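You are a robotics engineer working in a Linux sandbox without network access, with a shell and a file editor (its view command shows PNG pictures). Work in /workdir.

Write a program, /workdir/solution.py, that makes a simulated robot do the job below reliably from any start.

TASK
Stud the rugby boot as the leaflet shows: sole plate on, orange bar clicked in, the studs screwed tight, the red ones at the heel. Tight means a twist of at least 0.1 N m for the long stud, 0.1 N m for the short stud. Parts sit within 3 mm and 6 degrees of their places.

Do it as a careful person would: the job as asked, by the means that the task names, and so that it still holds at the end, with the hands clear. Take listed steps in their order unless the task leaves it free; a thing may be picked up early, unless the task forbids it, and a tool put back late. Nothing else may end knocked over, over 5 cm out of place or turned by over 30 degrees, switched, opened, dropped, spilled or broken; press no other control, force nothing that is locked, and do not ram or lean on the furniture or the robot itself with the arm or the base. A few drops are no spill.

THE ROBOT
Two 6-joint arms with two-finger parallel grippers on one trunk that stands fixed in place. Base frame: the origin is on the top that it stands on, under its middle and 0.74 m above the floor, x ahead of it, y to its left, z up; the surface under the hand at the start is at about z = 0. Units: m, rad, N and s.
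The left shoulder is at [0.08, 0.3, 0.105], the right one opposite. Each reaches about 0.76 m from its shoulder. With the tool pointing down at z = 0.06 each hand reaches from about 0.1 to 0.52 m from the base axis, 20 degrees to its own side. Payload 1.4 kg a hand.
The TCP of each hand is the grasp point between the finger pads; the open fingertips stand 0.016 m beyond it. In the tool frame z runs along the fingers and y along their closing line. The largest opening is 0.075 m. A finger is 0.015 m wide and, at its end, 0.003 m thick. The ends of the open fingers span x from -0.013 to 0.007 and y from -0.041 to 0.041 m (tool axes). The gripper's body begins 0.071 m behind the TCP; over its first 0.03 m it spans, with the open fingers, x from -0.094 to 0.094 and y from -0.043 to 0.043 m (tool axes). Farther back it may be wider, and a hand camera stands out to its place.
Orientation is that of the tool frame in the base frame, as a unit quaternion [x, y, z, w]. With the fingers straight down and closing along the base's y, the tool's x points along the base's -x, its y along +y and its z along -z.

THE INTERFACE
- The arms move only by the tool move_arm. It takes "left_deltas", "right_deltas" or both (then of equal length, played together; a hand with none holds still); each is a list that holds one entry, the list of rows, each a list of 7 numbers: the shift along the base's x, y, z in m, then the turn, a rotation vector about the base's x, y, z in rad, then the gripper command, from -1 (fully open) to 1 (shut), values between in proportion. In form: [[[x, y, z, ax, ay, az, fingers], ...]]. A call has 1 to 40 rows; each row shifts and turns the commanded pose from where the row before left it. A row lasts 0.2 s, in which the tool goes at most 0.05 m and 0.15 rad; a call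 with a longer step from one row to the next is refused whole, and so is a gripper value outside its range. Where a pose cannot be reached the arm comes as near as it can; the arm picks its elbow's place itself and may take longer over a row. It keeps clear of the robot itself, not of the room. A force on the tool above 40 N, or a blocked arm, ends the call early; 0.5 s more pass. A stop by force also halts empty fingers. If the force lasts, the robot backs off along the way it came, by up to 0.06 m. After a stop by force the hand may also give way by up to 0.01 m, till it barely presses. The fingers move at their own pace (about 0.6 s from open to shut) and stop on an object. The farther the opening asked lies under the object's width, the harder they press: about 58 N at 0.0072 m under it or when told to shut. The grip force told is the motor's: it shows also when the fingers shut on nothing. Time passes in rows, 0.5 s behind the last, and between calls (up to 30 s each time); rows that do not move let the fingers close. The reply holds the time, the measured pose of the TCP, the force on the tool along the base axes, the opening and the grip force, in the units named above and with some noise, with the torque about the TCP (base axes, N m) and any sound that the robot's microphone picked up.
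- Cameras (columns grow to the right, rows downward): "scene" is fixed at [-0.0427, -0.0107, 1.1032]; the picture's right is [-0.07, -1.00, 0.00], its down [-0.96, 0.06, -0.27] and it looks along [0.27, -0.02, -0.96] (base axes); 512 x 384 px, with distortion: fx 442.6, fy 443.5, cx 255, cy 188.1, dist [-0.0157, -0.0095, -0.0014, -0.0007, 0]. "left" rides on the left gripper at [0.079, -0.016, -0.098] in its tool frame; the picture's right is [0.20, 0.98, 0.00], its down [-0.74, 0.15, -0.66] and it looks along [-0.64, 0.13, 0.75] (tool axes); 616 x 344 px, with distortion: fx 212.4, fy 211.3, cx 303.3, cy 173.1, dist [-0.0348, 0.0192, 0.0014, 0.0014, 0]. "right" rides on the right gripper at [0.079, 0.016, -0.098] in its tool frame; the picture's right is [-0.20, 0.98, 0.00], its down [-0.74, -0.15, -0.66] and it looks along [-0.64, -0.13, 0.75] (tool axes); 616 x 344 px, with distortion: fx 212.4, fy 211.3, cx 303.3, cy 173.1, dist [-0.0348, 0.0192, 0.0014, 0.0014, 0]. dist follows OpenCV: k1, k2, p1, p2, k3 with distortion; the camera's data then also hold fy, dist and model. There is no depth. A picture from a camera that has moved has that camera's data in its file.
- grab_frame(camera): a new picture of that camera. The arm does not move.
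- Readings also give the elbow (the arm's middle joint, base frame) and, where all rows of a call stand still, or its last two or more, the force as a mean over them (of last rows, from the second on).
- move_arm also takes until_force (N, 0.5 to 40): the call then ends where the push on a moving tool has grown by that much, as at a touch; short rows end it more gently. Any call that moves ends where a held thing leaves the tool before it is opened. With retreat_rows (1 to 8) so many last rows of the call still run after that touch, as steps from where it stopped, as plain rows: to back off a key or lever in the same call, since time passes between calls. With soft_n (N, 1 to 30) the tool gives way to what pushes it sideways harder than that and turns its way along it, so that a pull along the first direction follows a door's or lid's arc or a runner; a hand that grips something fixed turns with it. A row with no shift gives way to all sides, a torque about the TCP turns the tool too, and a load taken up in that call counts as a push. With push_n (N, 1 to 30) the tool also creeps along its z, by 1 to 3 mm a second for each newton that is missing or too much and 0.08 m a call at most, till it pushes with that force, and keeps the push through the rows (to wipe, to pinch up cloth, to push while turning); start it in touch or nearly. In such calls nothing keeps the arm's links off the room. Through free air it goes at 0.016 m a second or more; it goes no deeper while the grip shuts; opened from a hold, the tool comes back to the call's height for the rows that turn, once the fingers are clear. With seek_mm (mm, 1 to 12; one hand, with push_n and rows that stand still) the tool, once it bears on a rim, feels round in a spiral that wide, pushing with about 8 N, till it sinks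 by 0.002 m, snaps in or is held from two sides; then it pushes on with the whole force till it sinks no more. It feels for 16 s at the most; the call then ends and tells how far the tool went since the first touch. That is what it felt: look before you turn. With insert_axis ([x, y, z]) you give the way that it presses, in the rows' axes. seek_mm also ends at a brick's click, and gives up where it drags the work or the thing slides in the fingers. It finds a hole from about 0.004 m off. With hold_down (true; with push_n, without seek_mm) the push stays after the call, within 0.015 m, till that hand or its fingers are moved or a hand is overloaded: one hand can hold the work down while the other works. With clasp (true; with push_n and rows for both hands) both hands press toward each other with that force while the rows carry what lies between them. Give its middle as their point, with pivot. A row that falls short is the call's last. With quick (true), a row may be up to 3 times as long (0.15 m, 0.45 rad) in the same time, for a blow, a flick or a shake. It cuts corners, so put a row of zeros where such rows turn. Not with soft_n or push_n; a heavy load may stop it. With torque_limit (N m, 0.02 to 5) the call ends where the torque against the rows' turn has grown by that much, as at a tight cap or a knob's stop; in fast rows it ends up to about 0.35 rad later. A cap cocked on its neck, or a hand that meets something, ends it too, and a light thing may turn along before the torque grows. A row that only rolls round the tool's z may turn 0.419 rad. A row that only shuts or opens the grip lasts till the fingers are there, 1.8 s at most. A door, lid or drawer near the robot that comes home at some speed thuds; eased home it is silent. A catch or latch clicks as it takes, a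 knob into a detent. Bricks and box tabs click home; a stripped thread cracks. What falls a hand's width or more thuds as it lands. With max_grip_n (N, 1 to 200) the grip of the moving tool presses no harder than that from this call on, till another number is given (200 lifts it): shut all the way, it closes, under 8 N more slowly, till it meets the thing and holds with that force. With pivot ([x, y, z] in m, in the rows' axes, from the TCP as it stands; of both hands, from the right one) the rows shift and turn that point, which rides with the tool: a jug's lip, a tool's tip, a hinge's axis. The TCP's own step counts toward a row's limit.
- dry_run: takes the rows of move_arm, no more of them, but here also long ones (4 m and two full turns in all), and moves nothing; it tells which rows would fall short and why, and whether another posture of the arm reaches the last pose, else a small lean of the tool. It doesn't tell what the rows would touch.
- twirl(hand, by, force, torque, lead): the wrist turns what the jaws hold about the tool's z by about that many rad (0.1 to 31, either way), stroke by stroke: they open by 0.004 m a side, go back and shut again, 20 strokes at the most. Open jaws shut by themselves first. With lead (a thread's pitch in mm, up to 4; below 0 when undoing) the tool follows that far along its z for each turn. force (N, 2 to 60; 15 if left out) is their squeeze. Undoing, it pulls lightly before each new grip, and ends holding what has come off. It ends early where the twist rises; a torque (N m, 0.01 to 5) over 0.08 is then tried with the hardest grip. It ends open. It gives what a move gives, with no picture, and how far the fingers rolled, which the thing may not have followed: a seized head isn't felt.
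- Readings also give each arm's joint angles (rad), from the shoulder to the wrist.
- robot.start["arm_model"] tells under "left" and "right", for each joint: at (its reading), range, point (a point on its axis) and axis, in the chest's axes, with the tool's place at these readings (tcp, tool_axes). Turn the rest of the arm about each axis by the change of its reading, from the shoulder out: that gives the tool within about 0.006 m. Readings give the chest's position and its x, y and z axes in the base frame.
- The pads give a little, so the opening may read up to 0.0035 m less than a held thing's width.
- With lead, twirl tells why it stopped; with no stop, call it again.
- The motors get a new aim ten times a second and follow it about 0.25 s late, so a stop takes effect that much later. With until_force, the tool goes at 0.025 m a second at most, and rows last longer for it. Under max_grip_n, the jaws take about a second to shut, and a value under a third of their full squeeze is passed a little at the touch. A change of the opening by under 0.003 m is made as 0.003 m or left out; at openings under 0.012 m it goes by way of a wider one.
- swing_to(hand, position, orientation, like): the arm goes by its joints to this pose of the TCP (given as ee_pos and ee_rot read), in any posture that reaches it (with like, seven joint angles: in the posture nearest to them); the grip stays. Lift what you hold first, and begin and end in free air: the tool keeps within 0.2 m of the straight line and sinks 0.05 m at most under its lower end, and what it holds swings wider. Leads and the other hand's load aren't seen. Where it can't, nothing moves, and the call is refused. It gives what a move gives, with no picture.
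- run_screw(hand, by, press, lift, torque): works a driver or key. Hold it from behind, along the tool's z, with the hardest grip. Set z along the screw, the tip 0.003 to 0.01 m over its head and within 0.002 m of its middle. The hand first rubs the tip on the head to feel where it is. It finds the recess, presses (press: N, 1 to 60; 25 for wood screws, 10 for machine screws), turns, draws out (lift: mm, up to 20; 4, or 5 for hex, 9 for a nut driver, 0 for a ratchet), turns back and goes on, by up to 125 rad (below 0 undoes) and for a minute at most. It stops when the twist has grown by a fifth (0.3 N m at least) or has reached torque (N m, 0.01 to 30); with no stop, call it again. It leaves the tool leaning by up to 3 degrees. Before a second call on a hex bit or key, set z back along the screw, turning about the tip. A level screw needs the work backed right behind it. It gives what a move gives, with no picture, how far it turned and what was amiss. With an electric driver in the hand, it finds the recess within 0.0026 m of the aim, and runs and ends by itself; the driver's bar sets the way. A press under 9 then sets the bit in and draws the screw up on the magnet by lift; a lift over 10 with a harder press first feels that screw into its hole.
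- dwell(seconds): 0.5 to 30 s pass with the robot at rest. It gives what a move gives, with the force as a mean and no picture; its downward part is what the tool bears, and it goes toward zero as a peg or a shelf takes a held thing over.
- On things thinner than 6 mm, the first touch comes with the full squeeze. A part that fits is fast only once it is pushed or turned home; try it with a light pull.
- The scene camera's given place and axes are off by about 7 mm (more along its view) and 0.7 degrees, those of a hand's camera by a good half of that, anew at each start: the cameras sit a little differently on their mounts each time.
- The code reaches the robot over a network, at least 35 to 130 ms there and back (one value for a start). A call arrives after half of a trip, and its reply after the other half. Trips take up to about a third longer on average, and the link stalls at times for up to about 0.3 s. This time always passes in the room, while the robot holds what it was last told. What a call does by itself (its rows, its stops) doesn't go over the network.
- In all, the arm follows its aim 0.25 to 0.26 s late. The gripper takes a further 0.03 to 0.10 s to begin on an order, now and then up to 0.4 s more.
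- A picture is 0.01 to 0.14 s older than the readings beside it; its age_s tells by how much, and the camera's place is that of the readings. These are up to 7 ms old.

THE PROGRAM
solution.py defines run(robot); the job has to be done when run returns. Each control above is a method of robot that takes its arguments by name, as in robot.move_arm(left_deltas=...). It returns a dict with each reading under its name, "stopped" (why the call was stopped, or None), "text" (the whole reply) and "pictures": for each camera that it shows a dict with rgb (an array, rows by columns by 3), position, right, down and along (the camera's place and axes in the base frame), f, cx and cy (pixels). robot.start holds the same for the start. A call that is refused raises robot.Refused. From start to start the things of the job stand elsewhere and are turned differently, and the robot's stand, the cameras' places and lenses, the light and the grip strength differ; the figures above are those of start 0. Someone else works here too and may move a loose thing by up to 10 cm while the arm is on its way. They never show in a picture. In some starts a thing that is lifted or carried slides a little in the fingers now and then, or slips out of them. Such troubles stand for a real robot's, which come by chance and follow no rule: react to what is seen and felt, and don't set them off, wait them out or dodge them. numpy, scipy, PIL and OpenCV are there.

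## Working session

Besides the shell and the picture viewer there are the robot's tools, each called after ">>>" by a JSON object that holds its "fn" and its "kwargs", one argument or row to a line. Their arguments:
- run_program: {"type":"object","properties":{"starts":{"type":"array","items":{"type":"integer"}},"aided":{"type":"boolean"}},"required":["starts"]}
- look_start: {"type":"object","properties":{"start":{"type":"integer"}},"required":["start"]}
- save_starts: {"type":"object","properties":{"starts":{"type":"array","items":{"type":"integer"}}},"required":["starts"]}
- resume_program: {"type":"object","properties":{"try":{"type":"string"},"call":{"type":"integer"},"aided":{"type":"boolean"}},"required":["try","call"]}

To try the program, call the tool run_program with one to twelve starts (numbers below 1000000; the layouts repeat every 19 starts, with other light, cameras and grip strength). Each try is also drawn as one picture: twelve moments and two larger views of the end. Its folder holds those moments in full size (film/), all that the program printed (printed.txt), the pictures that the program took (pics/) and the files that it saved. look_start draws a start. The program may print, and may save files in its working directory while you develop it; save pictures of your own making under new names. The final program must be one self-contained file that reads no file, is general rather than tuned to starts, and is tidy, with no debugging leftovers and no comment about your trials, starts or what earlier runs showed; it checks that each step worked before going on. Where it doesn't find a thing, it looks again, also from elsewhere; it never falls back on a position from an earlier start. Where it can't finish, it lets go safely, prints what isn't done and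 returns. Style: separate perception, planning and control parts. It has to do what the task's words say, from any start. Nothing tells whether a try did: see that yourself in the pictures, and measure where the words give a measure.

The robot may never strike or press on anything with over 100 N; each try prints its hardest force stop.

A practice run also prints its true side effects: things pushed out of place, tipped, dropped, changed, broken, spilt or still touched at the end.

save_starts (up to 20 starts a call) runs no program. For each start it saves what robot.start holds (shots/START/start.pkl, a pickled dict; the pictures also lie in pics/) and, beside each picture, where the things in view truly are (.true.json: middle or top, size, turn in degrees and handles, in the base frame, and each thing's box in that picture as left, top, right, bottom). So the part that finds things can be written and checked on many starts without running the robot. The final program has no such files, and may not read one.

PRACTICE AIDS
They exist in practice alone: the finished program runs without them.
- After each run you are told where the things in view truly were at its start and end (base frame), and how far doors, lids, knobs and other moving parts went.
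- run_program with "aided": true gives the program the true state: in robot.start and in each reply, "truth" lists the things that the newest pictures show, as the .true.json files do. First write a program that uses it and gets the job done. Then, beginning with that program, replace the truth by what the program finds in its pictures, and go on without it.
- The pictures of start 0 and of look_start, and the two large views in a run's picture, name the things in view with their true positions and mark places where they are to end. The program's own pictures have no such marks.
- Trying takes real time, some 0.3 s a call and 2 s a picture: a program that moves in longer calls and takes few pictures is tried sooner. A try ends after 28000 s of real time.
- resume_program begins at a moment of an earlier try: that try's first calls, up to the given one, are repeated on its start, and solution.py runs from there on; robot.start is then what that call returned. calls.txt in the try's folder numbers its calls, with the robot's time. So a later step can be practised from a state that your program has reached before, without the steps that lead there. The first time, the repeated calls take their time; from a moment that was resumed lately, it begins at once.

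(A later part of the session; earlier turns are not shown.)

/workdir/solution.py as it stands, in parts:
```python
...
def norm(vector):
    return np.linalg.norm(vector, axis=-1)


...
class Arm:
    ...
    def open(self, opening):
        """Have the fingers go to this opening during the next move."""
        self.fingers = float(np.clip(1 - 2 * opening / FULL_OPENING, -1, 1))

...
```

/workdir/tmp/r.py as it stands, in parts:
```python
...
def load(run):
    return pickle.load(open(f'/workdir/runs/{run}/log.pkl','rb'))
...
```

>>> {"fn": "run_program", "kwargs": {
  "starts": [20,21,24,26,27,48,36,37,23,31,38,35],
  "aided": true
}}

```text
start 20: the program ran to its end; ended at 2181 s after 786 calls; force stops 0; side effects: none; picture: runs/039_start20/film.png
truly, at the start (base frame, m): sole plate middle [0.278, 0.266, 0.015], turned -19.0 degrees; torsion bar middle [0.206, 0.14, 0.007], turned 169.0 degrees; long stud middle [0.354, -0.204, 0.022], turned -77.0 degrees; long stud middle [0.179, -0.407, 0.009], turned -18.0 degrees; short stud middle [0.114, -0.123, 0.009], turned 41.0 degrees; short stud middle [0.365, -0.255, 0.02], turned -77.0 degrees; short stud middle [0.397, -0.384, 0.009], turned -26.0 degrees; stud holder middle [0.339, -0.261, 0.008], turned -77.0 degrees; sole plate rest middle [0.279, 0.269, 0.006], turned -19.0 degrees; leaflet middle [0.631, 0.027, 0.133], turned -78.0 degrees
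truly, at the end (base frame, m): sole plate middle [0.366, 0.0, 0.14], turned -90.0 degrees; torsion bar middle [0.369, 0.037, 0.145], turned 91.0 degrees; long stud middle [0.348, 0.105, 0.15], turned -89.0 degrees; long stud middle [0.391, 0.105, 0.15], turned -146.0 degrees; short stud middle [0.388, -0.097, 0.148], turned -169.0 degrees; short stud middle [0.338, -0.097, 0.148], turned -163.0 degrees; short stud middle [0.337, -0.037, 0.148], turned 15.0 degrees; short stud middle [0.397, -0.037, 0.148], turned -158.0 degrees; stud holder middle [0.339, -0.261, 0.008], turned -77.0 degrees; sole plate rest middle [0.279, 0.269, 0.006], turned -19.0 degrees
The boot is studded.

start 21: the program ran to its end; ended at 161 s after 56 calls; force stops 0; side effects: none; picture: runs/039_start21/film.png
truly, at the start (base frame, m): sole plate middle [0.735, -0.157, 0.015], turned -112.0 degrees; torsion bar middle [0.491, 0.121, 0.007], turned -107.0 degrees; long stud middle [0.287, -0.16, 0.009], turned 162.0 degrees; long stud middle [0.071, 0.113, 0.009], turned 52.0 degrees; short stud middle [0.265, 0.177, 0.009], turned 69.0 degrees; short stud middle [0.197, 0.115, 0.02], turned -153.0 degrees; short stud middle [0.225, -0.153, 0.009], turned -15.0 degrees; short stud middle [0.071, -0.045, 0.009], turned -123.0 degrees; leaflet middle [0.383, -0.396, 0.133], turned -179.0 degrees; stud holder middle [0.209, 0.091, 0.008], turned -153.0 degrees; sole plate rest middle [0.738, -0.158, 0.006], turned -112.0 degrees
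truly, at the end (base frame, m): sole plate middle [0.735, -0.157, 0.015], turned -112.0 degrees; torsion bar middle [0.491, 0.121, 0.007], turned -107.0 degrees; long stud middle [0.287, -0.16, 0.009], turned 162.0 degrees; long stud middle [0.071, 0.113, 0.009], turned 52.0 degrees; short stud middle [0.265, 0.177, 0.009], turned 69.0 degrees; short stud middle [0.197, 0.115, 0.02], turned -153.0 degrees; short stud middle [0.225, -0.153, 0.009], turned -15.0 degrees; short stud middle [0.071, -0.045, 0.009], turned -123.0 degrees; leaflet middle [0.383, -0.396, 0.133], turned -179.0 degrees
Stopped: there is no way to grip the sole plate. Not done: put the sole plate on; click the orange bar in; screw a red stud tight in hole 1; screw a red stud tight in hole 2; screw a grey stud tight in hole 3; screw a grey stud tight in hole 4; screw a grey stud tight in hole 5; screw a grey stud tight in hole 6

start 24: the program ran to its end; ended at 2274 s after 822 calls; force stops 0; side effects: none; picture: runs/039_start24/film.png
truly, at the start (base frame, m): sole plate middle [0.411, 0.406, 0.015], turned -26.0 degrees; torsion bar middle [0.279, 0.244, 0.007], turned -178.0 degrees; long stud middle [0.343, -0.141, 0.009], turned 94.0 degrees; long stud middle [0.13, -0.232, 0.009], turned 115.0 degrees; short stud middle [0.206, -0.162, 0.02], turned -116.0 degrees; short stud middle [0.183, -0.208, 0.02], turned -116.0 degrees; short stud middle [0.394, -0.296, 0.009], turned 180.0 degrees; short stud middle [0.439, -0.31, 0.009], turned 39.0 degrees; sole plate rest middle [0.413, 0.41, 0.006], turned -26.0 degrees; stud holder middle [0.207, -0.22, 0.008], turned -116.0 degrees; leaflet middle [0.555, -0.02, 0.133], turned -101.0 degrees
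truly, at the end (base frame, m): sole plate middle [0.317, 0.05, 0.14], turned -90.0 degrees; torsion bar middle [0.319, 0.087, 0.145], turned 91.0 degrees; long stud middle [0.341, 0.155, 0.15], turned 173.0 degrees; long stud middle [0.298, 0.155, 0.15], turned 168.0 degrees; short stud middle [0.338, -0.047, 0.148], turned -160.0 degrees; short stud middle [0.288, -0.047, 0.148], turned 157.0 degrees; short stud middle [0.347, 0.013, 0.148], turned -174.0 degrees; short stud middle [0.287, 0.013, 0.148], turned -145.0 degrees; sole plate rest middle [0.413, 0.409, 0.006], turned -26.0 degrees; stud holder middle [0.208, -0.22, 0.008], turned -116.0 degrees
The boot is studded.

start 26: the program ran to its end; ended at 2764 s after 1226 calls; force stops 0; side effects: none; picture: runs/039_start26/film.png
truly, at the start (base frame, m): sole plate middle [0.512, 0.452, 0.015], turned -15.0 degrees; torsion bar middle [0.382, 0.372, 0.007], turned 158.0 degrees; long stud middle [0.226, 0.018, 0.022], turned -135.0 degrees; long stud middle [0.168, -0.101, 0.009], turned 126.0 degrees; short stud middle [0.221, 0.143, 0.009], turned 73.0 degrees; short stud middle [0.167, 0.106, 0.009], turned -176.0 degrees; short stud middle [0.259, -0.049, 0.009], turned -148.0 degrees; short stud middle [0.156, -0.221, 0.009], turned -43.0 degrees; sole plate rest middle [0.513, 0.456, 0.006], turned -15.0 degrees; leaflet middle [0.551, -0.039, 0.133], turned -138.0 degrees; stud holder middle [0.169, 0.0, 0.008], turned -135.0 degrees
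truly, at the end (base frame, m): sole plate middle [0.401, 0.165, 0.14], turned -135.0 degrees; torsion bar middle [0.428, 0.19, 0.145], turned -135.0 degrees; long stud middle [0.462, 0.252, 0.15], turned -90.0 degrees; long stud middle [0.493, 0.222, 0.15], turned -178.0 degrees; short stud middle [0.348, 0.082, 0.148], turned -127.0 degrees; short stud middle [0.312, 0.117, 0.148], turned -76.0 degrees; short stud middle [0.396, 0.117, 0.148], turned 141.0 degrees; short stud middle [0.354, 0.16, 0.148], turned 174.0 degrees; sole plate rest middle [0.513, 0.456, 0.006], turned -15.0 degrees
The boot is studded.

start 27: the program ran to its end; ended at 2311 s after 843 calls; force stops 0; side effects: none; picture: runs/039_start27/film.png
truly, at the start (base frame, m): sole plate middle [0.298, 0.267, 0.015], turned 1.0 degrees; torsion bar middle [0.218, 0.02, 0.007], turned 64.0 degrees; long stud middle [0.35, -0.223, 0.009], turned -33.0 degrees; long stud middle [0.241, -0.47, 0.009], turned 0.0 degrees; short stud middle [0.185, -0.107, 0.009], turned -77.0 degrees; short stud middle [0.221, -0.182, 0.009], turned -65.0 degrees; short stud middle [0.427, -0.338, 0.009], turned -63.0 degrees; short stud middle [0.315, -0.465, 0.009], turned 19.0 degrees; stud holder middle [0.27, -0.33, 0.008], turned -90.0 degrees; sole plate rest middle [0.298, 0.27, 0.006], turned 1.0 degrees; leaflet middle [0.55, -0.066, 0.133], turned -111.0 degrees
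truly, at the end (base frame, m): sole plate middle [0.317, -0.05, 0.14], turned -90.0 degrees; torsion bar middle [0.319, -0.013, 0.145], turned 89.0 degrees; long stud middle [0.341, 0.055, 0.15], turned -121.0 degrees; long stud middle [0.299, 0.055, 0.15], turned -149.0 degrees; short stud middle [0.287, -0.087, 0.148], turned -147.0 degrees; short stud middle [0.347, -0.087, 0.148], turned -149.0 degrees; stud holder middle [0.27, -0.33, 0.008], turned -90.0 degrees; sole plate rest middle [0.298, 0.27, 0.006], turned 1.0 degrees
The boot is studded.

start 48: the program ran to its end; ended at 2297 s after 928 calls; force stops 0; side effects: none; picture: runs/039_start48/film.png
truly, at the start (base frame, m): sole plate middle [0.418, 0.365, 0.015], turned 28.0 degrees; torsion bar middle [0.189, 0.168, 0.007], turned -121.0 degrees; long stud middle [0.252, -0.069, 0.009], turned 122.0 degrees; long stud middle [0.415, -0.436, 0.009], turned 85.0 degrees; short stud middle [0.156, -0.198, 0.009], turned -120.0 degrees; short stud middle [0.347, -0.28, 0.02], turned -90.0 degrees; short stud middle [0.494, -0.345, 0.009], turned 71.0 degrees; sole plate rest middle [0.417, 0.368, 0.006], turned 28.0 degrees; stud holder middle [0.32, -0.28, 0.008], turned -90.0 degrees; leaflet middle [0.651, -0.037, 0.133], turned -78.0 degrees
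truly, at the end (base frame, m): sole plate middle [0.367, 0.0, 0.14], turned -90.0 degrees; torsion bar middle [0.369, 0.037, 0.145], turned -89.0 degrees; long stud middle [0.391, 0.105, 0.15], turned -117.0 degrees; long stud middle [0.348, 0.105, 0.15], turned -123.0 degrees; short stud middle [0.338, -0.097, 0.148], turned -164.0 degrees; short stud middle [0.337, -0.037, 0.148], turned -163.0 degrees; short stud middle [0.388, -0.097, 0.148], turned -57.0 degrees; short stud middle [0.397, -0.037, 0.148], turned -155.0 degrees; stud holder middle [0.32, -0.281, 0.008], turned -90.0 degrees; sole plate rest middle [0.417, 0.368, 0.006], turned 28.0 degrees
The boot is studded.

start 36: the program ran to its end; ended at 2343 s after 939 calls; force stops 0; side effects: none; picture: runs/039_start36/film.png
truly, at the start (base frame, m): sole plate middle [0.264, 0.414, 0.015], turned 14.0 degrees; torsion bar middle [0.076, 0.125, 0.007], turned -89.0 degrees; long stud middle [0.405, -0.099, 0.009], turned 89.0 degrees; long stud middle [0.13, -0.255, 0.009], turned -43.0 degrees; short stud middle [0.209, -0.097, 0.009], turned 50.0 degrees; short stud middle [0.309, -0.136, 0.009], turned -7.0 degrees; short stud middle [0.303, -0.272, 0.02], turned -90.0 degrees; short stud middle [0.303, -0.324, 0.02], turned -90.0 degrees; stud holder middle [0.275, -0.272, 0.008], turned -90.0 degrees; sole plate rest middle [0.263, 0.417, 0.006], turned 14.0 degrees; leaflet middle [0.604, 0.053, 0.133], turned -83.0 degrees
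truly, at the end (base frame, m): sole plate middle [0.316, 0.05, 0.14], turned -90.0 degrees; torsion bar middle [0.319, 0.087, 0.145], turned -90.0 degrees; long stud middle [0.341, 0.155, 0.15], turned 175.0 degrees; long stud middle [0.298, 0.155, 0.15], turned 169.0 degrees; short stud middle [0.287, 0.013, 0.148], turned -146.0 degrees; short stud middle [0.347, 0.013, 0.148], turned -155.0 degrees; short stud middle [0.338, -0.047, 0.148], turned -158.0 degrees; short stud middle [0.288, -0.047, 0.148], turned -39.0 degrees; sole plate rest middle [0.263, 0.417, 0.006], turned 14.0 degrees; stud holder middle [0.275, -0.272, 0.008], turned -90.0 degrees
The boot is studded.

start 37: the program ran to its end; ended at 2214 s after 828 calls; force stops 0; side effects: none; picture: runs/039_start37/film.png
truly, at the start (base frame, m): sole plate middle [0.409, 0.369, 0.015], turned 5.0 degrees; torsion bar middle [0.33, 0.194, 0.007], turned -168.0 degrees; long stud middle [0.473, -0.185, 0.009], turned 47.0 degrees; long stud middle [0.339, -0.424, 0.009], turned 53.0 degrees; short stud middle [0.293, -0.228, 0.02], turned -90.0 degrees; short stud middle [0.089, -0.13, 0.009], turned -49.0 degrees; short stud middle [0.448, -0.316, 0.009], turned 58.0 degrees; short stud middle [0.44, -0.256, 0.009], turned -156.0 degrees; sole plate rest middle [0.409, 0.372, 0.006], turned 5.0 degrees; stud holder middle [0.32, -0.28, 0.008], turned -90.0 degrees; leaflet middle [0.644, -0.059, 0.133], turned -101.0 degrees
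truly, at the end (base frame, m): sole plate middle [0.366, 0.0, 0.14], turned -90.0 degrees; torsion bar middle [0.369, 0.037, 0.145], turned -90.0 degrees; long stud middle [0.391, 0.105, 0.15], turned -118.0 degrees; long stud middle [0.348, 0.105, 0.15], turned -150.0 degrees; short stud middle [0.338, -0.097, 0.148], turned -10.0 degrees; short stud middle [0.388, -0.097, 0.148], turned -168.0 degrees; short stud middle [0.337, -0.037, 0.148], turned -155.0 degrees; short stud middle [0.397, -0.037, 0.148], turned -165.0 degrees; stud holder middle [0.32, -0.28, 0.008], turned -90.0 degrees; sole plate rest middle [0.409, 0.372, 0.006], turned 5.0 degrees
The boot is studded.

start 23: the program ran to its end; ended at 2234 s after 828 calls; force stops 0; side effects: none; picture: runs/039_start23/film.png
truly, at the start (base frame, m): sole plate middle [0.294, 0.353, 0.015], turned 16.0 degrees; torsion bar middle [0.201, 0.112, 0.007], turned 24.0 degrees; long stud middle [0.347, -0.228, 0.022], turned -90.0 degrees; long stud middle [0.41, -0.414, 0.009], turned 54.0 degrees; short stud middle [0.25, -0.149, 0.009], turned 37.0 degrees; short stud middle [0.14, -0.212, 0.009], turned 21.0 degrees; short stud middle [0.456, -0.229, 0.009], turned 16.0 degrees; short stud middle [0.459, -0.348, 0.009], turned -174.0 degrees; stud holder middle [0.32, -0.28, 0.008], turned -90.0 degrees; sole plate rest middle [0.293, 0.357, 0.006], turned 16.0 degrees; leaflet middle [0.619, -0.067, 0.133], turned -82.0 degrees
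truly, at the end (base frame, m): sole plate middle [0.366, 0.0, 0.14], turned -90.0 degrees; torsion bar middle [0.369, 0.037, 0.145], turned -90.0 degrees; long stud middle [0.349, 0.105, 0.15], turned -38.0 degrees; long stud middle [0.391, 0.105, 0.15], turned -176.0 degrees; short stud middle [0.388, -0.097, 0.148], turned -168.0 degrees; short stud middle [0.338, -0.097, 0.148], turned -174.0 degrees; short stud middle [0.337, -0.037, 0.148], turned -157.0 degrees; short stud middle [0.397, -0.037, 0.148], turned -129.0 degrees; sole plate rest middle [0.293, 0.355, 0.006], turned 15.0 degrees; stud holder middle [0.32, -0.28, 0.008], turned -90.0 degrees
The boot is studded.

start 31: the program ran to its end; ended at 2512 s after 992 calls; force stops 0; side effects: none; picture: runs/039_start31/film.png
truly, at the start (base frame, m): sole plate middle [0.278, 0.281, 0.015], turned -20.0 degrees; long stud middle [0.467, -0.267, 0.009], turned -88.0 degrees; long stud middle [0.306, -0.369, 0.009], turned 95.0 degrees; short stud middle [0.363, -0.25, 0.009], turned 166.0 degrees; short stud middle [0.41, -0.28, 0.009], turned 134.0 degrees; short stud middle [0.465, -0.311, 0.009], turned 135.0 degrees; sole plate rest middle [0.279, 0.284, 0.006], turned -20.0 degrees; stud holder middle [0.256, -0.196, 0.008], turned -73.0 degrees; leaflet middle [0.656, -0.077, 0.133], turned -98.0 degrees
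truly, at the end (base frame, m): sole plate middle [0.367, 0.0, 0.14], turned -90.0 degrees; torsion bar middle [0.369, 0.037, 0.145], turned -90.0 degrees; long stud middle [0.391, 0.105, 0.15], turned -178.0 degrees; long stud middle [0.348, 0.105, 0.15], turned -148.0 degrees; short stud middle [0.388, -0.097, 0.148], turned -169.0 degrees; short stud middle [0.337, -0.037, 0.148], turned 171.0 degrees; short stud middle [0.397, -0.037, 0.148], turned -169.0 degrees; short stud middle [0.338, -0.097, 0.148], turned -159.0 degrees; sole plate rest middle [0.279, 0.284, 0.006], turned -20.0 degrees; stud holder middle [0.256, -0.195, 0.008], turned -73.0 degrees
The boot is studded.

start 38: the program ran to its end; ended at 2251 s after 797 calls; force stops 0; side effects: none; picture: runs/039_start38/film.png
truly, at the start (base frame, m): sole plate middle [0.509, 0.336, 0.015], turned -9.0 degrees; torsion bar middle [0.256, 0.108, 0.007], turned 61.0 degrees; long stud middle [0.43, -0.173, 0.009], turned 2.0 degrees; long stud middle [0.293, -0.332, 0.022], turned -90.0 degrees; short stud middle [0.152, -0.091, 0.009], turned -133.0 degrees; short stud middle [0.154, -0.168, 0.009], turned -71.0 degrees; short stud middle [0.428, -0.287, 0.009], turned 61.0 degrees; short stud middle [0.482, -0.372, 0.009], turned -43.0 degrees; stud holder middle [0.32, -0.28, 0.008], turned -90.0 degrees; sole plate rest middle [0.51, 0.34, 0.006], turned -9.0 degrees; leaflet middle [0.616, -0.069, 0.133], turned -104.0 degrees
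truly, at the end (base frame, m): sole plate middle [0.366, 0.0, 0.14], turned -90.0 degrees; torsion bar middle [0.369, 0.037, 0.145], turned 90.0 degrees; long stud middle [0.391, 0.105, 0.15], turned -152.0 degrees; long stud middle [0.348, 0.105, 0.15], turned 62.0 degrees; short stud middle [0.388, -0.097, 0.148], turned -140.0 degrees; short stud middle [0.338, -0.097, 0.148], turned 130.0 degrees; short stud middle [0.397, -0.037, 0.148], turned -155.0 degrees; short stud middle [0.337, -0.037, 0.148], turned -133.0 degrees; stud holder middle [0.319, -0.28, 0.008], turned -90.0 degrees; sole plate rest middle [0.51, 0.34, 0.006], turned -9.0 degrees
The boot is studded.

start 35: the program ran to its end; ended at 2164 s after 786 calls; force stops 0; side effects: none; picture: runs/039_start35/film.png
truly, at the start (base frame, m): sole plate middle [0.389, 0.276, 0.015], turned -19.0 degrees; torsion bar middle [0.192, -0.034, 0.007], turned -91.0 degrees; long stud middle [0.461, -0.176, 0.009], turned 25.0 degrees; long stud middle [0.155, -0.373, 0.009], turned -63.0 degrees; short stud middle [0.191, -0.146, 0.009], turned 12.0 degrees; short stud middle [0.256, -0.294, 0.01], turned 124.0 degrees; short stud middle [0.524, -0.318, 0.009], turned -65.0 degrees; short stud middle [0.343, -0.457, 0.009], turned 55.0 degrees; sole plate rest middle [0.39, 0.279, 0.006], turned -19.0 degrees; stud holder middle [0.32, -0.33, 0.008], turned -90.0 degrees; leaflet middle [0.649, -0.064, 0.133], turned -97.0 degrees
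truly, at the end (base frame, m): sole plate middle [0.366, -0.05, 0.14], turned -90.0 degrees; torsion bar middle [0.369, -0.013, 0.145], turned -91.0 degrees; long stud middle [0.391, 0.055, 0.15], turned 179.0 degrees; long stud middle [0.348, 0.055, 0.15], turned -120.0 degrees; short stud middle [0.397, -0.087, 0.148], turned -139.0 degrees; short stud middle [0.338, -0.147, 0.148], turned -163.0 degrees; short stud middle [0.337, -0.087, 0.148], turned -155.0 degrees; short stud middle [0.388, -0.147, 0.148], turned -154.0 degrees; stud holder middle [0.32, -0.33, 0.008], turned -90.0 degrees; sole plate rest middle [0.39, 0.279, 0.006], turned -19.0 degrees
The boot is studded.
```

```bash
cd /workdir; cp solution.py tmp/sol_039.py; R=$(ls runs | grep ^039 | tr '\n' ',' | sed 's/,$//'); python tmp/n.py $R trouble worse gone "not there" overview | cut -c1-170; cat > tmp/st.py <<'EOF'
import pickle,sys,glob,numpy as np
for f in sorted(glob.glob(f'/workdir/runs/{sys.argv[1]}*/log.pkl')):
    L=pickle.load(open(f,'rb')); out=[]; taps=0; cur=''; last=None; fmax=0
    for i,(k,e) in enumerate(L):
        if k=='play':
            fmax=max(fmax,np.linalg.norm(e['force'])); last=e
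        if k!='note': continue
        t=e['tag']; a=e['a']
        if t=='tap': taps+=1
        if t=='pulled': cur+=f"p{a[0]*1000:.1f}"
        if t=='started': cur=f't{taps}'+cur+' '; taps=0
        if t=='stroke': n=a[0]
        if t=='tight':
            cur+=f"[{n}{'' if a[0] else '!'} {a[1]:.2f} {last['torque'][2]:.2f}]"
            if a[0] and a[1]<0.12: out.append(cur); cur=''
    print(f.split('/')[-2][4:],'F%.0f'%fmax,' | '.join(out),cur)
EOF
python tmp/st.py 039
```

```text
== 039_start20
== 039_start21
91 trouble: there is no way to grip the sole plate  || [735, -157, 15] y-112 t0
106 trouble: there is no way to grip the sole plate  || [735, -157, 15] y-112 t0
121 trouble: there is no way to grip the sole plate  || [735, -157, 15] y-112 t0
136 trouble: there is no way to grip the sole plate  || [735, -157, 15] y-112 t0
152 trouble: there is no way to grip the sole plate  || [735, -157, 15] y-112 t0
== 039_start23
== 039_start24
570 trouble: the arm does not reach there  || [130, -232, 9] y115 t104
== 039_start26
1135 trouble: stopped in row 16 (left hand): the held thing left the tool; the commanded pose is now the measured one  || [396, 117, 148] y-19 t0
1159 trouble: stopped in row 4 (left hand): the held thing left the tool; the commanded pose is now the measured one  || [396, 117, 148] y-50 t0
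1537 trouble: the stud is not in its hole  || [396, 117, 148] y140 t0
1647 trouble: stopped in row 5 (left hand): the held thing left the tool; the commanded pose is now the measured one  || [354, 160, 148] y174 t0
1666 trouble: the stud is not in its hole  || [354, 160, 148] y174 t0
2040 overview: short  || [354, 160, 148] y174 t0
== 039_start27
1568 not there: short [322.5,-457.5,12.0]  || [259, -511, 9] y60 t106
1918 overview: short  || [338, -147, 148] y-168 t0
== 039_start31
947 not there: short [499.1,-316.0,8.5]  || [499, -316, 9] y104 t90
2126 overview: short  || [388, -97, 148] y-169 t0
== 039_start35
== 039_start36
1580 overview: short  || [287, 13, 148] y-146 t0
1994 overview: short  || [338, -47, 148] y-158 t0
== 039_start37
== 039_start38
== 039_start48
1648 trouble: stopped in row 4 (right hand): the held thing left the tool; the commanded pose is now the measured one  || [337, -37, 148] y-127 t0
start20 F14 t3p2.3 [36 0.02 -0.19] | t6p2.2 [36 0.03 -0.15] | t4p1.5 [36 0.01 -0.08] | t2p1.6 [35 0.02 -0.06] | t2p1.3 [36 0.04 -0.13] | t2p0.6 [36 0.02 -0.18] 
start21 F15  
start23 F20 t5p1.8 [35 0.01 0.01] | t2p0.1 [36 0.01 -0.06] | t2p0.9 [35 0.01 -0.05] | t2p0.8 [36 0.02 -0.08] | t2p0.2 [36 0.03 -0.05] | t2p0.3 [36 0.15 -0.11][37 0.01 -0.03] 
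start24 F19 t2p0.5 [35 0.01 -0.07] | t2p1.0 [35 0.01 -0.06] | t2p0.6 [35 0.01 -0.04] | t2p0.9 [36 0.02 -0.10] | t4p0.4 [36 0.02 -0.12] | t2p-0.5 [36! 0.14 0.44][37 0.02 -0.04] 
start26 F24 t2p2.3 [35 0.02 -0.08] | t2p0.8 [36 0.07 0.01] | t2p-0.0 [3 0.03 -0.01] | t48t12t4p1.1 [36 0.13 0.02]p4.5 [0! 0.14 0.53]p17.1p16.0p15.5p10.1p10.8p11.7p7.1p11.5p11.5p33.9p0.9 [0 -0.01 -0.04] | t2p1.4 [35 0.03 -0.13] | t2p1.1 [35 0.03 -0.20] 
start27 F16 t2p-0.4 [35 0.02 -0.07] | t2p0.3 [35 0.03 -0.18] | t3p-0.4 [36 0.01 -0.06] | t2p0.2 [36 0.01 -0.04] | t2p-0.4 [36 0.03 -0.17] | t2p2.3 [35 0.03 -0.15] 
start31 F14 t2p0.8 [35 0.02 -0.13] | t2p-0.0 [36 0.02 -0.18] | t2p0.3 [36 0.12 -0.16] | t32p14.6p12.2p9.9p0.3 [35 0.01 -0.08] | t2p0.4 [36 0.02 -0.12] | t2p0.9 [36 0.02 -0.20] 
start35 F16 t2p1.4 [35 0.06 0.01] | t2p1.4 [35 0.02 -0.09] | t3p1.2 [35 0.09 -0.06] | t2p1.2 [36 0.02 -0.20] | t2p1.9 [36 0.01 -0.11] | t2p0.4 [36 0.03 -0.16] 
start36 F16 t2p-0.1 [35 0.03 -0.04] | t4p1.3 [36 0.01 -0.13] | t2p0.1 [36 0.04 -0.08] | t2p0.2 [36 0.02 -0.08] | t17p0.5 [36 0.02 -0.18] | t2p-0.7 [36 0.02 -0.09] 
start37 F20 t3p0.9 [35 0.03 -0.19] | t3p0.8 [36 0.04 -0.06] | t2p1.9 [36 0.03 -0.19] | t2p0.6 [36 0.02 -0.15] | t2p1.1 [36 0.02 -0.05] | t2p1.2 [35 0.02 -0.17] 
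start38 F17 t2p1.1 [36 -0.00 -0.04] | t2p0.8 [35! 0.16 0.52][36 -0.00 -0.03] | t2p1.4 [36 0.02 -0.10] | t3p11.6p0.8 [36 0.01 -0.06] | t2p1.4 [35 0.02 -0.09] | t2p1.3 [36 0.02 -0.09] 
start48 F31 t24p9.4p12.6p1.5 [35 0.01 -0.04] | t2p1.6 [35 0.01 0.01] | t2p0.9 [36 0.02 -0.07] | t2p0.4 [0 0.01 -0.02] | t3p-0.1 [35 0.03 -0.13] | t2p-0.1 [36 0.02 -0.20] 
```

```bash
cd /workdir; python tmp/n.py 039_start21 | cut -c1-200; python tmp/n.py 039_start26 plan gripped "in hand" started plate trouble pressed| cut -c1-200
```

```text
== 039_start21
91 plan: plate[740, -162, 17] y-112 t0 s0 R m-0.36 45>45 ST [435, -186]  || [735, -157, 15] y-112 t0
91 trouble: there is no way to grip the sole plate  || [735, -157, 15] y-112 t0
106 plan: plate[740, -162, 17] y-112 t0 s0 R m-0.55 50>50 ST [435, -185]  || [735, -157, 15] y-112 t0
106 trouble: there is no way to grip the sole plate  || [735, -157, 15] y-112 t0
121 plan: plate[740, -162, 17] y-112 t0 s0 R m-0.36 45>45 ST [435, -186]  || [735, -157, 15] y-112 t0
121 trouble: there is no way to grip the sole plate  || [735, -157, 15] y-112 t0
136 plan: plate[740, -162, 17] y-112 t0 s0 R m-0.55 50>50 ST [435, -185]  || [735, -157, 15] y-112 t0
136 trouble: there is no way to grip the sole plate  || [735, -157, 15] y-112 t0
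152 plan: plate[740, -162, 17] y-112 t0 s0 R m-0.36 45>45 ST [435, -186]  || [735, -157, 15] y-112 t0
152 trouble: there is no way to grip the sole plate  || [735, -157, 15] y-112 t0
== 039_start26
88 plan: plate[511, 453, 17] y-15 t0 s0 L m0.22 5>5 ST [274, 402]  || [512, 452, 15] y-15 t0
97 gripped: 44.1  || [513, 453, 15] y-14 t0
110 plan: plate[275, 361, 4] y-89 t0 s0 L m0.36 30>30  || [276, 363, 3] y-88 t0
126 gripped: 43.1  || [277, 364, 3] y-87 t0
132 in hand: plate T[0.2, 0.6, -0.5][-0.0, 0.1, 1.0] 0.8  || [403, 168, 192] y-134 t0
145 plate off: [0.2,-0.2,-0.2] [-0.4,-0.3,-0.3,-0.1,-0.2,-0.0] True  || [401, 165, 140] y-135 t0
149 plan: bar[377, 371, 7] y-23 t0 s75 L m1.24 40>40  || [382, 372, 7] y158 t0
157 gripped: 12.7  || [382, 372, 7] y158 t0
165 in hand: bar T[0.1, -0.6, -0.6][0.2, -0.1, 0.4] 26.4  || [429, 193, 171] y-135 t0
180 pressed: 16.0 True [-3.7,0.0,-6.5,-0.3,31.6,15.5] [-3.3,-2.3,-5.1]  || [428, 190, 145] y-135 t0
189 plan: long[159, -100, 8] y126 t100 s37 L m0.32 15>15 ST [185, 225]  || [168, -101, 9] y126 t100
201 gripped: 18.1  || [168, -101, 9] y125 t99
215 plan: long[186, 228, 8] y67 t100 s45 L m0.76 -30>70  || [189, 225, 9] y67 t100
233 gripped: 18.1  || [187, 223, 9] y71 t100
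241 in hand: long T[0.8, 0.1, -2.3][-0.3, -0.0, -0.4] 52.3  || [493, 221, 182] y160 t1
259 started: -1033.7  || [493, 222, 155] y151 t0
541 plan: long[219, 18, 24] y115 t0 s43 L m1.30 25>25  || [226, 18, 22] y-135 t0
551 gripped: 15.8  || [224, 18, 23] y-118 t4
559 in hand: long T[0.3, 0.1, -0.5][-1.6, -0.1, 0.2] 38.1  || [463, 251, 180] y-79 t4
576 started: -519.4  || [462, 252, 155] y-119 t0
855 plan: short[250, -50, 8] y-149 t90 s29 L m0.81 -20>70  || [259, -49, 9] y-148 t90
868 gripped: 18.1  || [258, -48, 9] y-147 t90
878 in hand: short T[0.1, -0.0, 0.0][-0.2, -0.0, -0.2] 27.5  || [397, 117, 178] y140 t2
894 started: -1387.2  || [396, 117, 153] y131 t0
1135 trouble: stopped in row 16 (left hand): the held thing left the tool; the commanded pose is now the measured one  || [396, 117, 148] y-19 t0
1159 trouble: stopped in row 4 (left hand): the held thing left the tool; the commanded pose is now the measured one  || [396, 117, 148] y-50 t0
1204 plan: short[150, -223, 9] y-42 t90 s33 R m0.97 -30>60  || [156, -221, 9] y-43 t90
1225 gripped: 18.1  || [155, -220, 9] y-59 t90
1235 in hand: short T[0.2, 0.0, -1.3][0.5, 0.1, 0.3] 47.1  || [355, 158, 183] y-120 t1
1262 started: 363.0  || [354, 160, 153] y171 t0
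1537 trouble: the stud is not in its hole  || [396, 117, 148] y140 t0
1548 plan: short[214, 144, 9] y74 t90 s29 L m0.97 -30>60  || [221, 143, 9] y73 t90
1557 gripped: 18.1  || [222, 142, 9] y56 t91
1565 in hand: short T[0.0, -0.1, -0.6][-0.7, -0.0, -0.3] 39.5  || [353, 160, 185] y-179 t1
1629 started: -212.6  || [354, 160, 148] y-164 t0
1647 trouble: stopped in row 5 (left hand): the held thing left the tool; the commanded pose is now the measured one  || [354, 160, 148] y174 t0
1666 trouble: the stud is not in its hole  || [354, 160, 148] y174 t0
1677 plan: short[157, 106, 8] y-177 t90 s44 L m0.52 -10>80  || [167, 106, 9] y-176 t90
1696 gripped: 18.1  || [167, 105, 9] y98 t90
1706 in hand: short T[0.1, -0.0, 0.2][-0.4, -0.3, -0.2] 37.1  || [353, 161, 185] y180 t1
1834 in hand: short T[2.0, 0.1, -0.1][-16.2, 0.4, -1.0] 30.6  || [353, 158, 175] y174 t25
1982 in hand: short T[-0.5, -0.1, 1.1][4.3, 0.1, 0.4] 33.3  || [362, 159, 192] y152 t14
2030 started: -679.7  || [354, 160, 148] y174 t0
2093 plan: short[235, 210, 9] y-93 t90 s23 L m0.48 20>20 ST [227, 221]  || [241, 215, 9] y-169 t106
2109 gripped: 18.1  || [242, 214, 9] y-171 t106
2125 plan: short[230, 225, 8] y58 t105 s42 L m0.73 -30>75  || [235, 225, 9] y-24 t106
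2135 gripped: 18.1  || [233, 226, 9] y-24 t106
2144 in hand: short T[0.6, 0.1, -1.1][-0.1, 0.3, 0.5] 45.5  || [348, 83, 184] y-119 t1
2164 started: -175.5  || [348, 82, 153] y-158 t0
2430 plan: short[178, 329, 8] y142 t90 s36 L m0.45 -0>-0 ST [185, 360]  || [186, 327, 9] y53 t90
2443 gripped: 19.0  || [186, 327, 9] y52 t90
2461 plan: short[184, 357, 9] y-38 t90 s33 L m0.97 -30>60  || [186, 359, 9] y-128 t90
2476 gripped: 18.1  || [181, 361, 9] y-128 t91
2484 in hand: short T[0.5, -0.0, -5.3][-0.2, -0.0, -0.1] 31.8  || [313, 119, 182] y-59 t1
2503 started: -177.9  || [312, 117, 153] y-103 t0
```

```bash
cd /workdir; cat > tmp/sk.py <<'EOF'
# usage: sk.py run t0 t1 : every stroke in a time span
import pickle,sys,numpy as np
np.set_printoptions(precision=1,suppress=True,linewidth=200)
L=pickle.load(open(f'/workdir/runs/{sys.argv[1]}/log.pkl','rb')); t0,t1=map(float,sys.argv[2:4])
for k,e in L:
    if k not in('play','note') or not t0<=e['clock']<=t1: continue
    if k=='play':
        if not e['k'].get('torque_limit') and not e['stopped'] and len(sys.argv)<5: continue
        T=e['tool']; P=T[:3,3]+T[:3,:3]@(-0.001,0,0.009); ts=[t for t in e['truth'] if 'stud' in t['name']]; t=min(ts,key=lambda t:np.linalg.norm(t['centre']-P))
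        c=np.cross(T[:3,1],(0,0,1))
        print(f"{e['clock']:.0f} play {e['hand'][0]} n{len(e['aims'])} P-stud {(P-t['centre'])*1000} yaw {np.degrees(np.arctan2(c[1],c[0])):.0f} stud y{t['yaw']:.0f} z{t['centre'][2]*1000:.0f} op {e['opening']*1000:.1f} F {np.array(e['force'])} M {np.array(e['torque'])*100} {str(e['stopped'])[:70]}")
    elif e['tag'] in('ready','stroke','tight','standing','trouble'):
        print(f"{e['clock']:.0f}   {e['tag']}",*[x if isinstance(x,(str,bool,int)) or x is None else np.round(np.array(x)*1000,1) for x in e['a']])
EOF
python tmp/sk.py 039_start26 1105 1200; python tmp/sk.py 039_start26 1505 1540;  python tmp/sk.py 039_start26 1629 1670; python tmp/sk.py 039_start48 1625 1680
```

```text
1106 play l n16 P-stud [-4.8 -1.5  6.5] yaw -60 stud y151 z149 op 15.8 F [-7.2  1.3 -0.1] M [ 4.  7. 11.] None
1106   stroke 29 [ 1.  -0.6 -1. ] 15.8 5.9 False
1109   ready 30 [-0.  -0.6 -1.8]
1116 play l n16 P-stud [-5.4 -0.5  6. ] yaw -60 stud y92 z148 op 15.8 F [-6.   0.8  0.6] M [ 3. 10. 12.] None
1116   stroke 30 [ 0.4  0.4 -2.5] 15.8 4.7 False
1119   ready 31 [ 0.4 -0.1 -1.5]
1124 play l n16 P-stud [-5.2 -1.2  6.7] yaw -60 stud y31 z148 op 15.8 F [-6.3  1.3 -0.4] M [-1.  2. 12.] None
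1124   stroke 31 [ 0.6 -0.3 -1.8] 15.8 4.3 False
1128   ready 32 [-0.4  0.6 -2.4]
1128   ready 32 [ 3.3 -2.3  3.4]
1130   ready 32 [-2.   1.8 -3.2]
1135 play l n16 P-stud [-6.1  0.4 20.3] yaw -56 stud y-19 z148 op 0.0 F [1.4 0.9 2.5] M [ 4. 14. -8.] stopped in row 16 (left hand): the held thing left the tool; the comma
1135   trouble stopped in row 16 (left hand): the held thing left the tool; the commanded pose is now the measured one
1146   standing left 0.0 523.6 [-0.  -0.1  4.8] 11.5
1149   ready 0 [-1.6  1.6 -4.1]
1150   ready 0 [ 2.1 -0.8  0. ]
1151   ready 0 [-2.6  1.6 -4.4]
1154 play l n6 P-stud [-5.5  0.9  5.9] yaw -59 stud y-56 z148 op 17.9 F [-7.7  0.5  0.2] M [ 1. -3. 12.] None
1154   stroke 0 [ 0.4  1.6 -2.6] 17.9 17.8 False
1157   ready 1 [-1.5  0.2 -0.5]
1159 play l n9 P-stud [-8.9  1.9 19.6] yaw -15 stud y-50 z148 op 0.0 F [-0.6  0.6  1.6] M [-4. -2. -9.] stopped in row 4 (left hand): the held thing left the tool; the comman
1159   trouble stopped in row 4 (left hand): the held thing left the tool; the commanded pose is now the measured one
1170   standing left 0.0 523.6 [0.5 0.1 4. ] 13.5
1172   ready 0 [-1.   0.1 -3.3]
1173   ready 0 [ 0.6 -0.1 -0.5]
1176 play l n6 P-stud [-4.8 -0.6  7.7] yaw -59 stud y-87 z148 op 15.8 F [-6.2 -0.3 -0.5] M [ 4.  3. 10.] None
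1176   stroke 0 [ 1.1  0.1 -0.9] 15.8 18.6 False
1179   ready 1 [-0.3  0.9 -0.7]
1183 play l n9 P-stud [-5.4 -0.1  6.8] yaw -59 stud y-147 z148 op 15.8 F [-7.3  1.3  0.1] M [ 1.  6. 12.] None
1183   stroke 1 [ 0.4  0.6 -1.7] 15.8 21.7 False
1186   ready 2 [ 0.1 -0.2 -0. ]
1189 play l n9 P-stud [-5.2 -0.5  8.4] yaw -58 stud y154 z148 op 15.8 F [-6.6  0.1  0.4] M [ 1.  2. 26.] None
1189   stroke 2 [ 0.7  0.2 -0.2] 15.8 31.6 False
1192   ready 3 [-0.6 -0.5 -0.7]
1194 play l n9 P-stud [-7.6 -1.8  7.5] yaw -11 stud y141 z148 op 15.8 F [-2.4  2.5  0.7] M [ -6.  -7. -29.] stopped in row 4 (left hand): the torque grew by the amount asked; the
1194   stroke 3 [-1.7 -1.1 -1.1] 15.8 855.0 True
1195 play l n7 P-stud [-6.6 -0.6  7.9] yaw -13 stud y140 z148 op 15.8 F [-0.9 -0.5  0.4] M [  4. -10.  -1.] stopped in row 5 (left hand): the torque grew by the amount asked; the
1195   tight True 28.1
1505   ready 34 [-0.5 -0.7 -0.7]
1510 play l n16 P-stud [-5.1  0.3  8.3] yaw -59 stud y-88 z148 op 15.8 F [-6.3 -1.1 -1.3] M [-3.  1. 12.] None
1510   stroke 34 [ 0.8  1.3 -0.4] 15.8 15.7 False
1513   ready 35 [-0.3  0.5 -1. ]
1519 play l n16 P-stud [-5.1  0.2  7.5] yaw -59 stud y-148 z148 op 15.8 F [-6.1 -1.5 -0.4] M [ 2. -5. 23.] None
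1519   stroke 35 [ 0.7  1.2 -1.2] 15.8 19.0 False
1522   ready 36 [-0.6  0.9 -0.2]
1524 play l n16 P-stud [-6.9 -1.4  9. ] yaw -11 stud y-159 z148 op 15.8 F [-1.3  1.7  0.2] M [ -1.  -7. -13.] stopped in row 5 (left hand): the torque grew by the amount asked; the
1524   stroke 36 [-1.1 -0.4  0.3] 15.8 850.4 True
1527 play l n7 P-stud [-6.8 -0.8  8.7] yaw -19 stud y-164 z148 op 15.8 F [ 0.4 -0.3 -0.1] M [  2. -11.   2.] stopped in row 8 (left hand): the torque grew by the amount asked; the
1527   tight True 132.7
1529   ready 37 [-1.  -1.9 -2.1]
1530   ready 37 [-0.5  0.5  1.1]
1534 play l n16 P-stud [-10.5  -1.6  18.1] yaw -59 stud y-164 z148 op 0.0 F [-7.8  0.2  1.2] M [1. 1. 4.] None
1534   stroke 37 [-4.7 -0.6  9.4] 0.0 9.3 False
1537   trouble the stud is not in its hole
1631   standing left 0.0 523.6 [ 0.1 -0.1  3.5] 16.2
1634   ready 0 [-14.5   7.7  -5.6]
1635   ready 0 [-6.8  3.3 -3.5]
1636   ready 0 [-3.6  1.5 -2.5]
1639 play l n7 P-stud [-7.3 -1.5  7.6] yaw -33 stud y180 z148 op 15.8 F [ 4.6 -0.9  2.4] M [ 11.   2. -23.] stopped in row 5 (left hand): the torque grew by the amount asked; the
1639   stroke 0 [-1.4 -0.5 -1.1] 15.8 473.0 True
1642 play l n7 P-stud [-6.4 -0.7  7.7] yaw -41 stud y174 z148 op 15.8 F [-5.1 -1.  -6.2] M [-5. -5. 53.] None
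1642   tight False 138.3
1644   ready 1 [-1.2  2.6  2.8]
1645   ready 1 [ 1.3 -0.1  1.1]
1647 play l n9 P-stud [-9.6 -2.2 19.2] yaw -20 stud y174 z148 op 0.0 F [-1.4 -0.1  0.7] M [-2. -2. -7.] stopped in row 5 (left hand): the held thing left the tool; the comman
1647   trouble stopped in row 5 (left hand): the held thing left the tool; the commanded pose is now the measured one
1657   standing left 0.0 523.6 [-0.2 -0.8  4.2] 15.5
1659   ready 0 [-0.5 -2.  -4.9]
1660   ready 0 [0.4 1.3 0.3]
1663 play l n7 P-stud [-10.   -0.   18.1] yaw -59 stud y174 z148 op 0.0 F [-7.4  1.5  1. ] M [ 2. -2. 14.] None
1663   stroke 0 [-4.1  1.   9.4] 0.0 18.8 False
1666   trouble the stud is not in its hole
1630 play r n16 P-stud [ 3.5 -0.9  9. ] yaw 11 stud y-79 z148 op 15.8 F [-5.4 -7.6 -1.5] M [  7. -10.  11.] None
1630   stroke 34 [-1.   0.2  0.4] 15.8 20.5 False
1633   ready 35 [2.2 0.9 3. ]
1634   ready 35 [1.2 1.1 3.1]
1635   ready 35 [1.2 0.5 2.6]
1641 play r n16 P-stud [ 4.  -1.1  9.4] yaw 11 stud y-138 z148 op 15.8 F [-4.9 -7.3 -6.6] M [ 6.  0. 12.] None
1641   stroke 35 [-0.5  0.1  0.7] 15.8 8.8 False
1644   ready 36 [1.4 0.6 4.1]
1645   ready 36 [-2.  -1.4 -4.2]
1646   ready 36 [-1.8 -1.3 -0.3]
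1648 play r n16 P-stud [ 2.3 -2.8 20.6] yaw 60 stud y-127 z148 op 0.0 F [-0.5  0.3  1.6] M [ 1. -4. -7.] stopped in row 4 (right hand): the held thing left the tool; the comma
1648   trouble stopped in row 4 (right hand): the held thing left the tool; the commanded pose is now the measured one
1663   standing left 5934.1 523.6 None 6.3
1665   ready 0 [ 0.9 -0.9 -3.2]
1666   ready 0 [-0.6  0.8 -0.4]
1669 play l n6 P-stud [ 2.7 -2.1  8. ] yaw -75 stud y-163 z148 op 15.8 F [ 4.6 -3.3  4.5] M [  4.  -2. -28.] stopped in row 7 (left hand): the torque grew by the amount asked; the
1669   stroke 0 [-1.8 -0.9 -0.7] 15.8 91.1 True
1670 play l n7 P-stud [ 3.1 -1.3  7.7] yaw -75 stud y-163 z148 op 15.8 F [ 0.8 -0.1  0.7] M [ 7.  4. -2.] stopped in row 4 (left hand): the torque grew by the amount asked; the
1670   tight True 6.3
```

```bash
cd /workdir; cat > tmp/rd.py <<'EOF'
import pickle,sys,glob,numpy as np
np.set_printoptions(precision=1,suppress=True,linewidth=200)
A=[];pairs=[];D=[]
for f in sorted(glob.glob(f'/workdir/runs/{sys.argv[1]}*/log.pkl')):
    L=pickle.load(open(f,'rb')); cur=[]; firsts=[]; ends=[]; M=[]; n3=0; last=None
    for k,e in L:
        if k=='play': last=e
        if k!='note': continue
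        if e['tag']=='ready': cur.append(e['a'][1]*1000)
        if e['tag']=='stroke':
            if e['a'][0]>0: firsts.append(cur[0]); ends.append(e['a'][1]*1000); pairs+=list(zip(cur,cur[1:])); n3+=len(cur)==3
            if not e['a'][4] and e['a'][0]<33: M.append(last['torque'][2])
            if len(cur)<3 and not e['a'][4]: D.append((cur[-1][2],e['a'][1][2]*1000))
            cur=[]
    if not firsts: continue
    F=np.array(firsts); E=np.array(ends); A+=firsts
    print(f.split('/')[-2][4:],len(F),'first z mean %.1f sd %.1f min %.1f max %.1f'%(F[:,2].mean(),F[:,2].std(),F[:,2].min(),F[:,2].max()),'xy rms %.1f'%np.sqrt((F[:,:2]**2).sum(1).mean()),'n3',n3,'| end z',np.percentile(E[:,2],[0,5,50,95,100]),'| Mz',np.percentile(M,[0,5,50,95,100])*100)
P=np.array(pairs); print(len(P),'corrections')
for lo,hi in ((-9,-3),(-3,-2),(-2,0),(0,2),(2,3),(3,9)):
    s=(P[:,0,2]>lo)&(P[:,0,2]<=hi); print(lo,hi,s.sum(),'after z',np.percentile(P[s,1,2],[0,10,50,90,100]) if s.any() else '')
D=np.array(D); print('end-start z',np.percentile(D[:,1]-D[:,0],[0,1,10,50,90,99,100]))
EOF
python tmp/rd.py 039
```

```text
start20 215 first z mean -0.7 sd 1.0 min -5.0 max 6.0 xy rms 0.9 n3 5 | end z [-2.  -0.8  0.1  1.   6.6] | Mz [ 7.  9. 12. 16. 18.]
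start23 215 first z mean -0.1 sd 0.7 min -2.7 max 2.1 xy rms 1.0 n3 1 | end z [-2.6 -1.7 -0.4  0.8  1.6] | Mz [ 6.  8. 12. 16. 19.]
start24 214 first z mean -0.1 sd 0.5 min -2.2 max 1.4 xy rms 0.7 n3 0 | end z [-2.  -1.1 -0.3  0.7  1.4] | Mz [ 5.  7. 10. 14. 16.]
start26 212 first z mean -0.6 sd 0.9 min -5.4 max 3.0 xy rms 1.1 n3 6 | end z [-2.6 -1.8 -0.5  0.6  9.4] | Mz [ 6.  8. 11. 14. 26.]
start27 213 first z mean -0.1 sd 0.6 min -1.6 max 1.8 xy rms 0.8 n3 0 | end z [-1.6 -1.2 -0.3  0.7  1.6] | Mz [ 7.  9. 12. 16. 19.]
start31 214 first z mean -0.4 sd 0.9 min -4.3 max 2.8 xy rms 1.0 n3 1 | end z [-4.7 -1.4 -0.2  0.9  1.5] | Mz [ 6.  8. 12. 15. 18.]
start35 213 first z mean -0.3 sd 0.7 min -1.8 max 1.8 xy rms 0.9 n3 0 | end z [-1.6 -1.2 -0.3  0.9  1.7] | Mz [ 6.  8. 12. 15. 18.]
start36 215 first z mean -0.5 sd 1.1 min -4.5 max 4.1 xy rms 1.1 n3 4 | end z [-2.2 -1.4 -0.2  1.2  2.1] | Mz [ 6.   8.  11.5 15.  17. ]
start37 214 first z mean -0.8 sd 0.8 min -4.0 max 1.5 xy rms 0.9 n3 2 | end z [-2.3 -1.2 -0.2  0.9  1.9] | Mz [ 6.  8. 11. 14. 18.]
start38 215 first z mean -0.1 sd 0.7 min -2.3 max 1.4 xy rms 0.9 n3 0 | end z [-3.4 -2.3 -0.7  0.4  1. ] | Mz [ 4.  8. 12. 15. 17.]
start48 212 first z mean -0.4 sd 0.9 min -2.6 max 5.0 xy rms 1.0 n3 3 | end z [-2.7 -1.6 -0.1  0.8  2.5] | Mz [ 6.  8. 11. 15. 18.]
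103 corrections
-9 -3 17 after z [-2.6 -2.2 -0.2  5.   5.8]
-3 -2 56 after z [-2.2 -1.8  0.2  2.3  5.6]
-2 0 0 after z 
0 2 3 after z [-0.2 -0.1  0.1  1.1  1.4]
2 3 15 after z [-4.7 -4.  -0.1  1.7  3.1]
3 9 12 after z [-4.  -1.8  0.1  3.2  3.3]
end-start z [-2.6 -1.8 -0.8  0.1  0.8  1.4  8.3]
```

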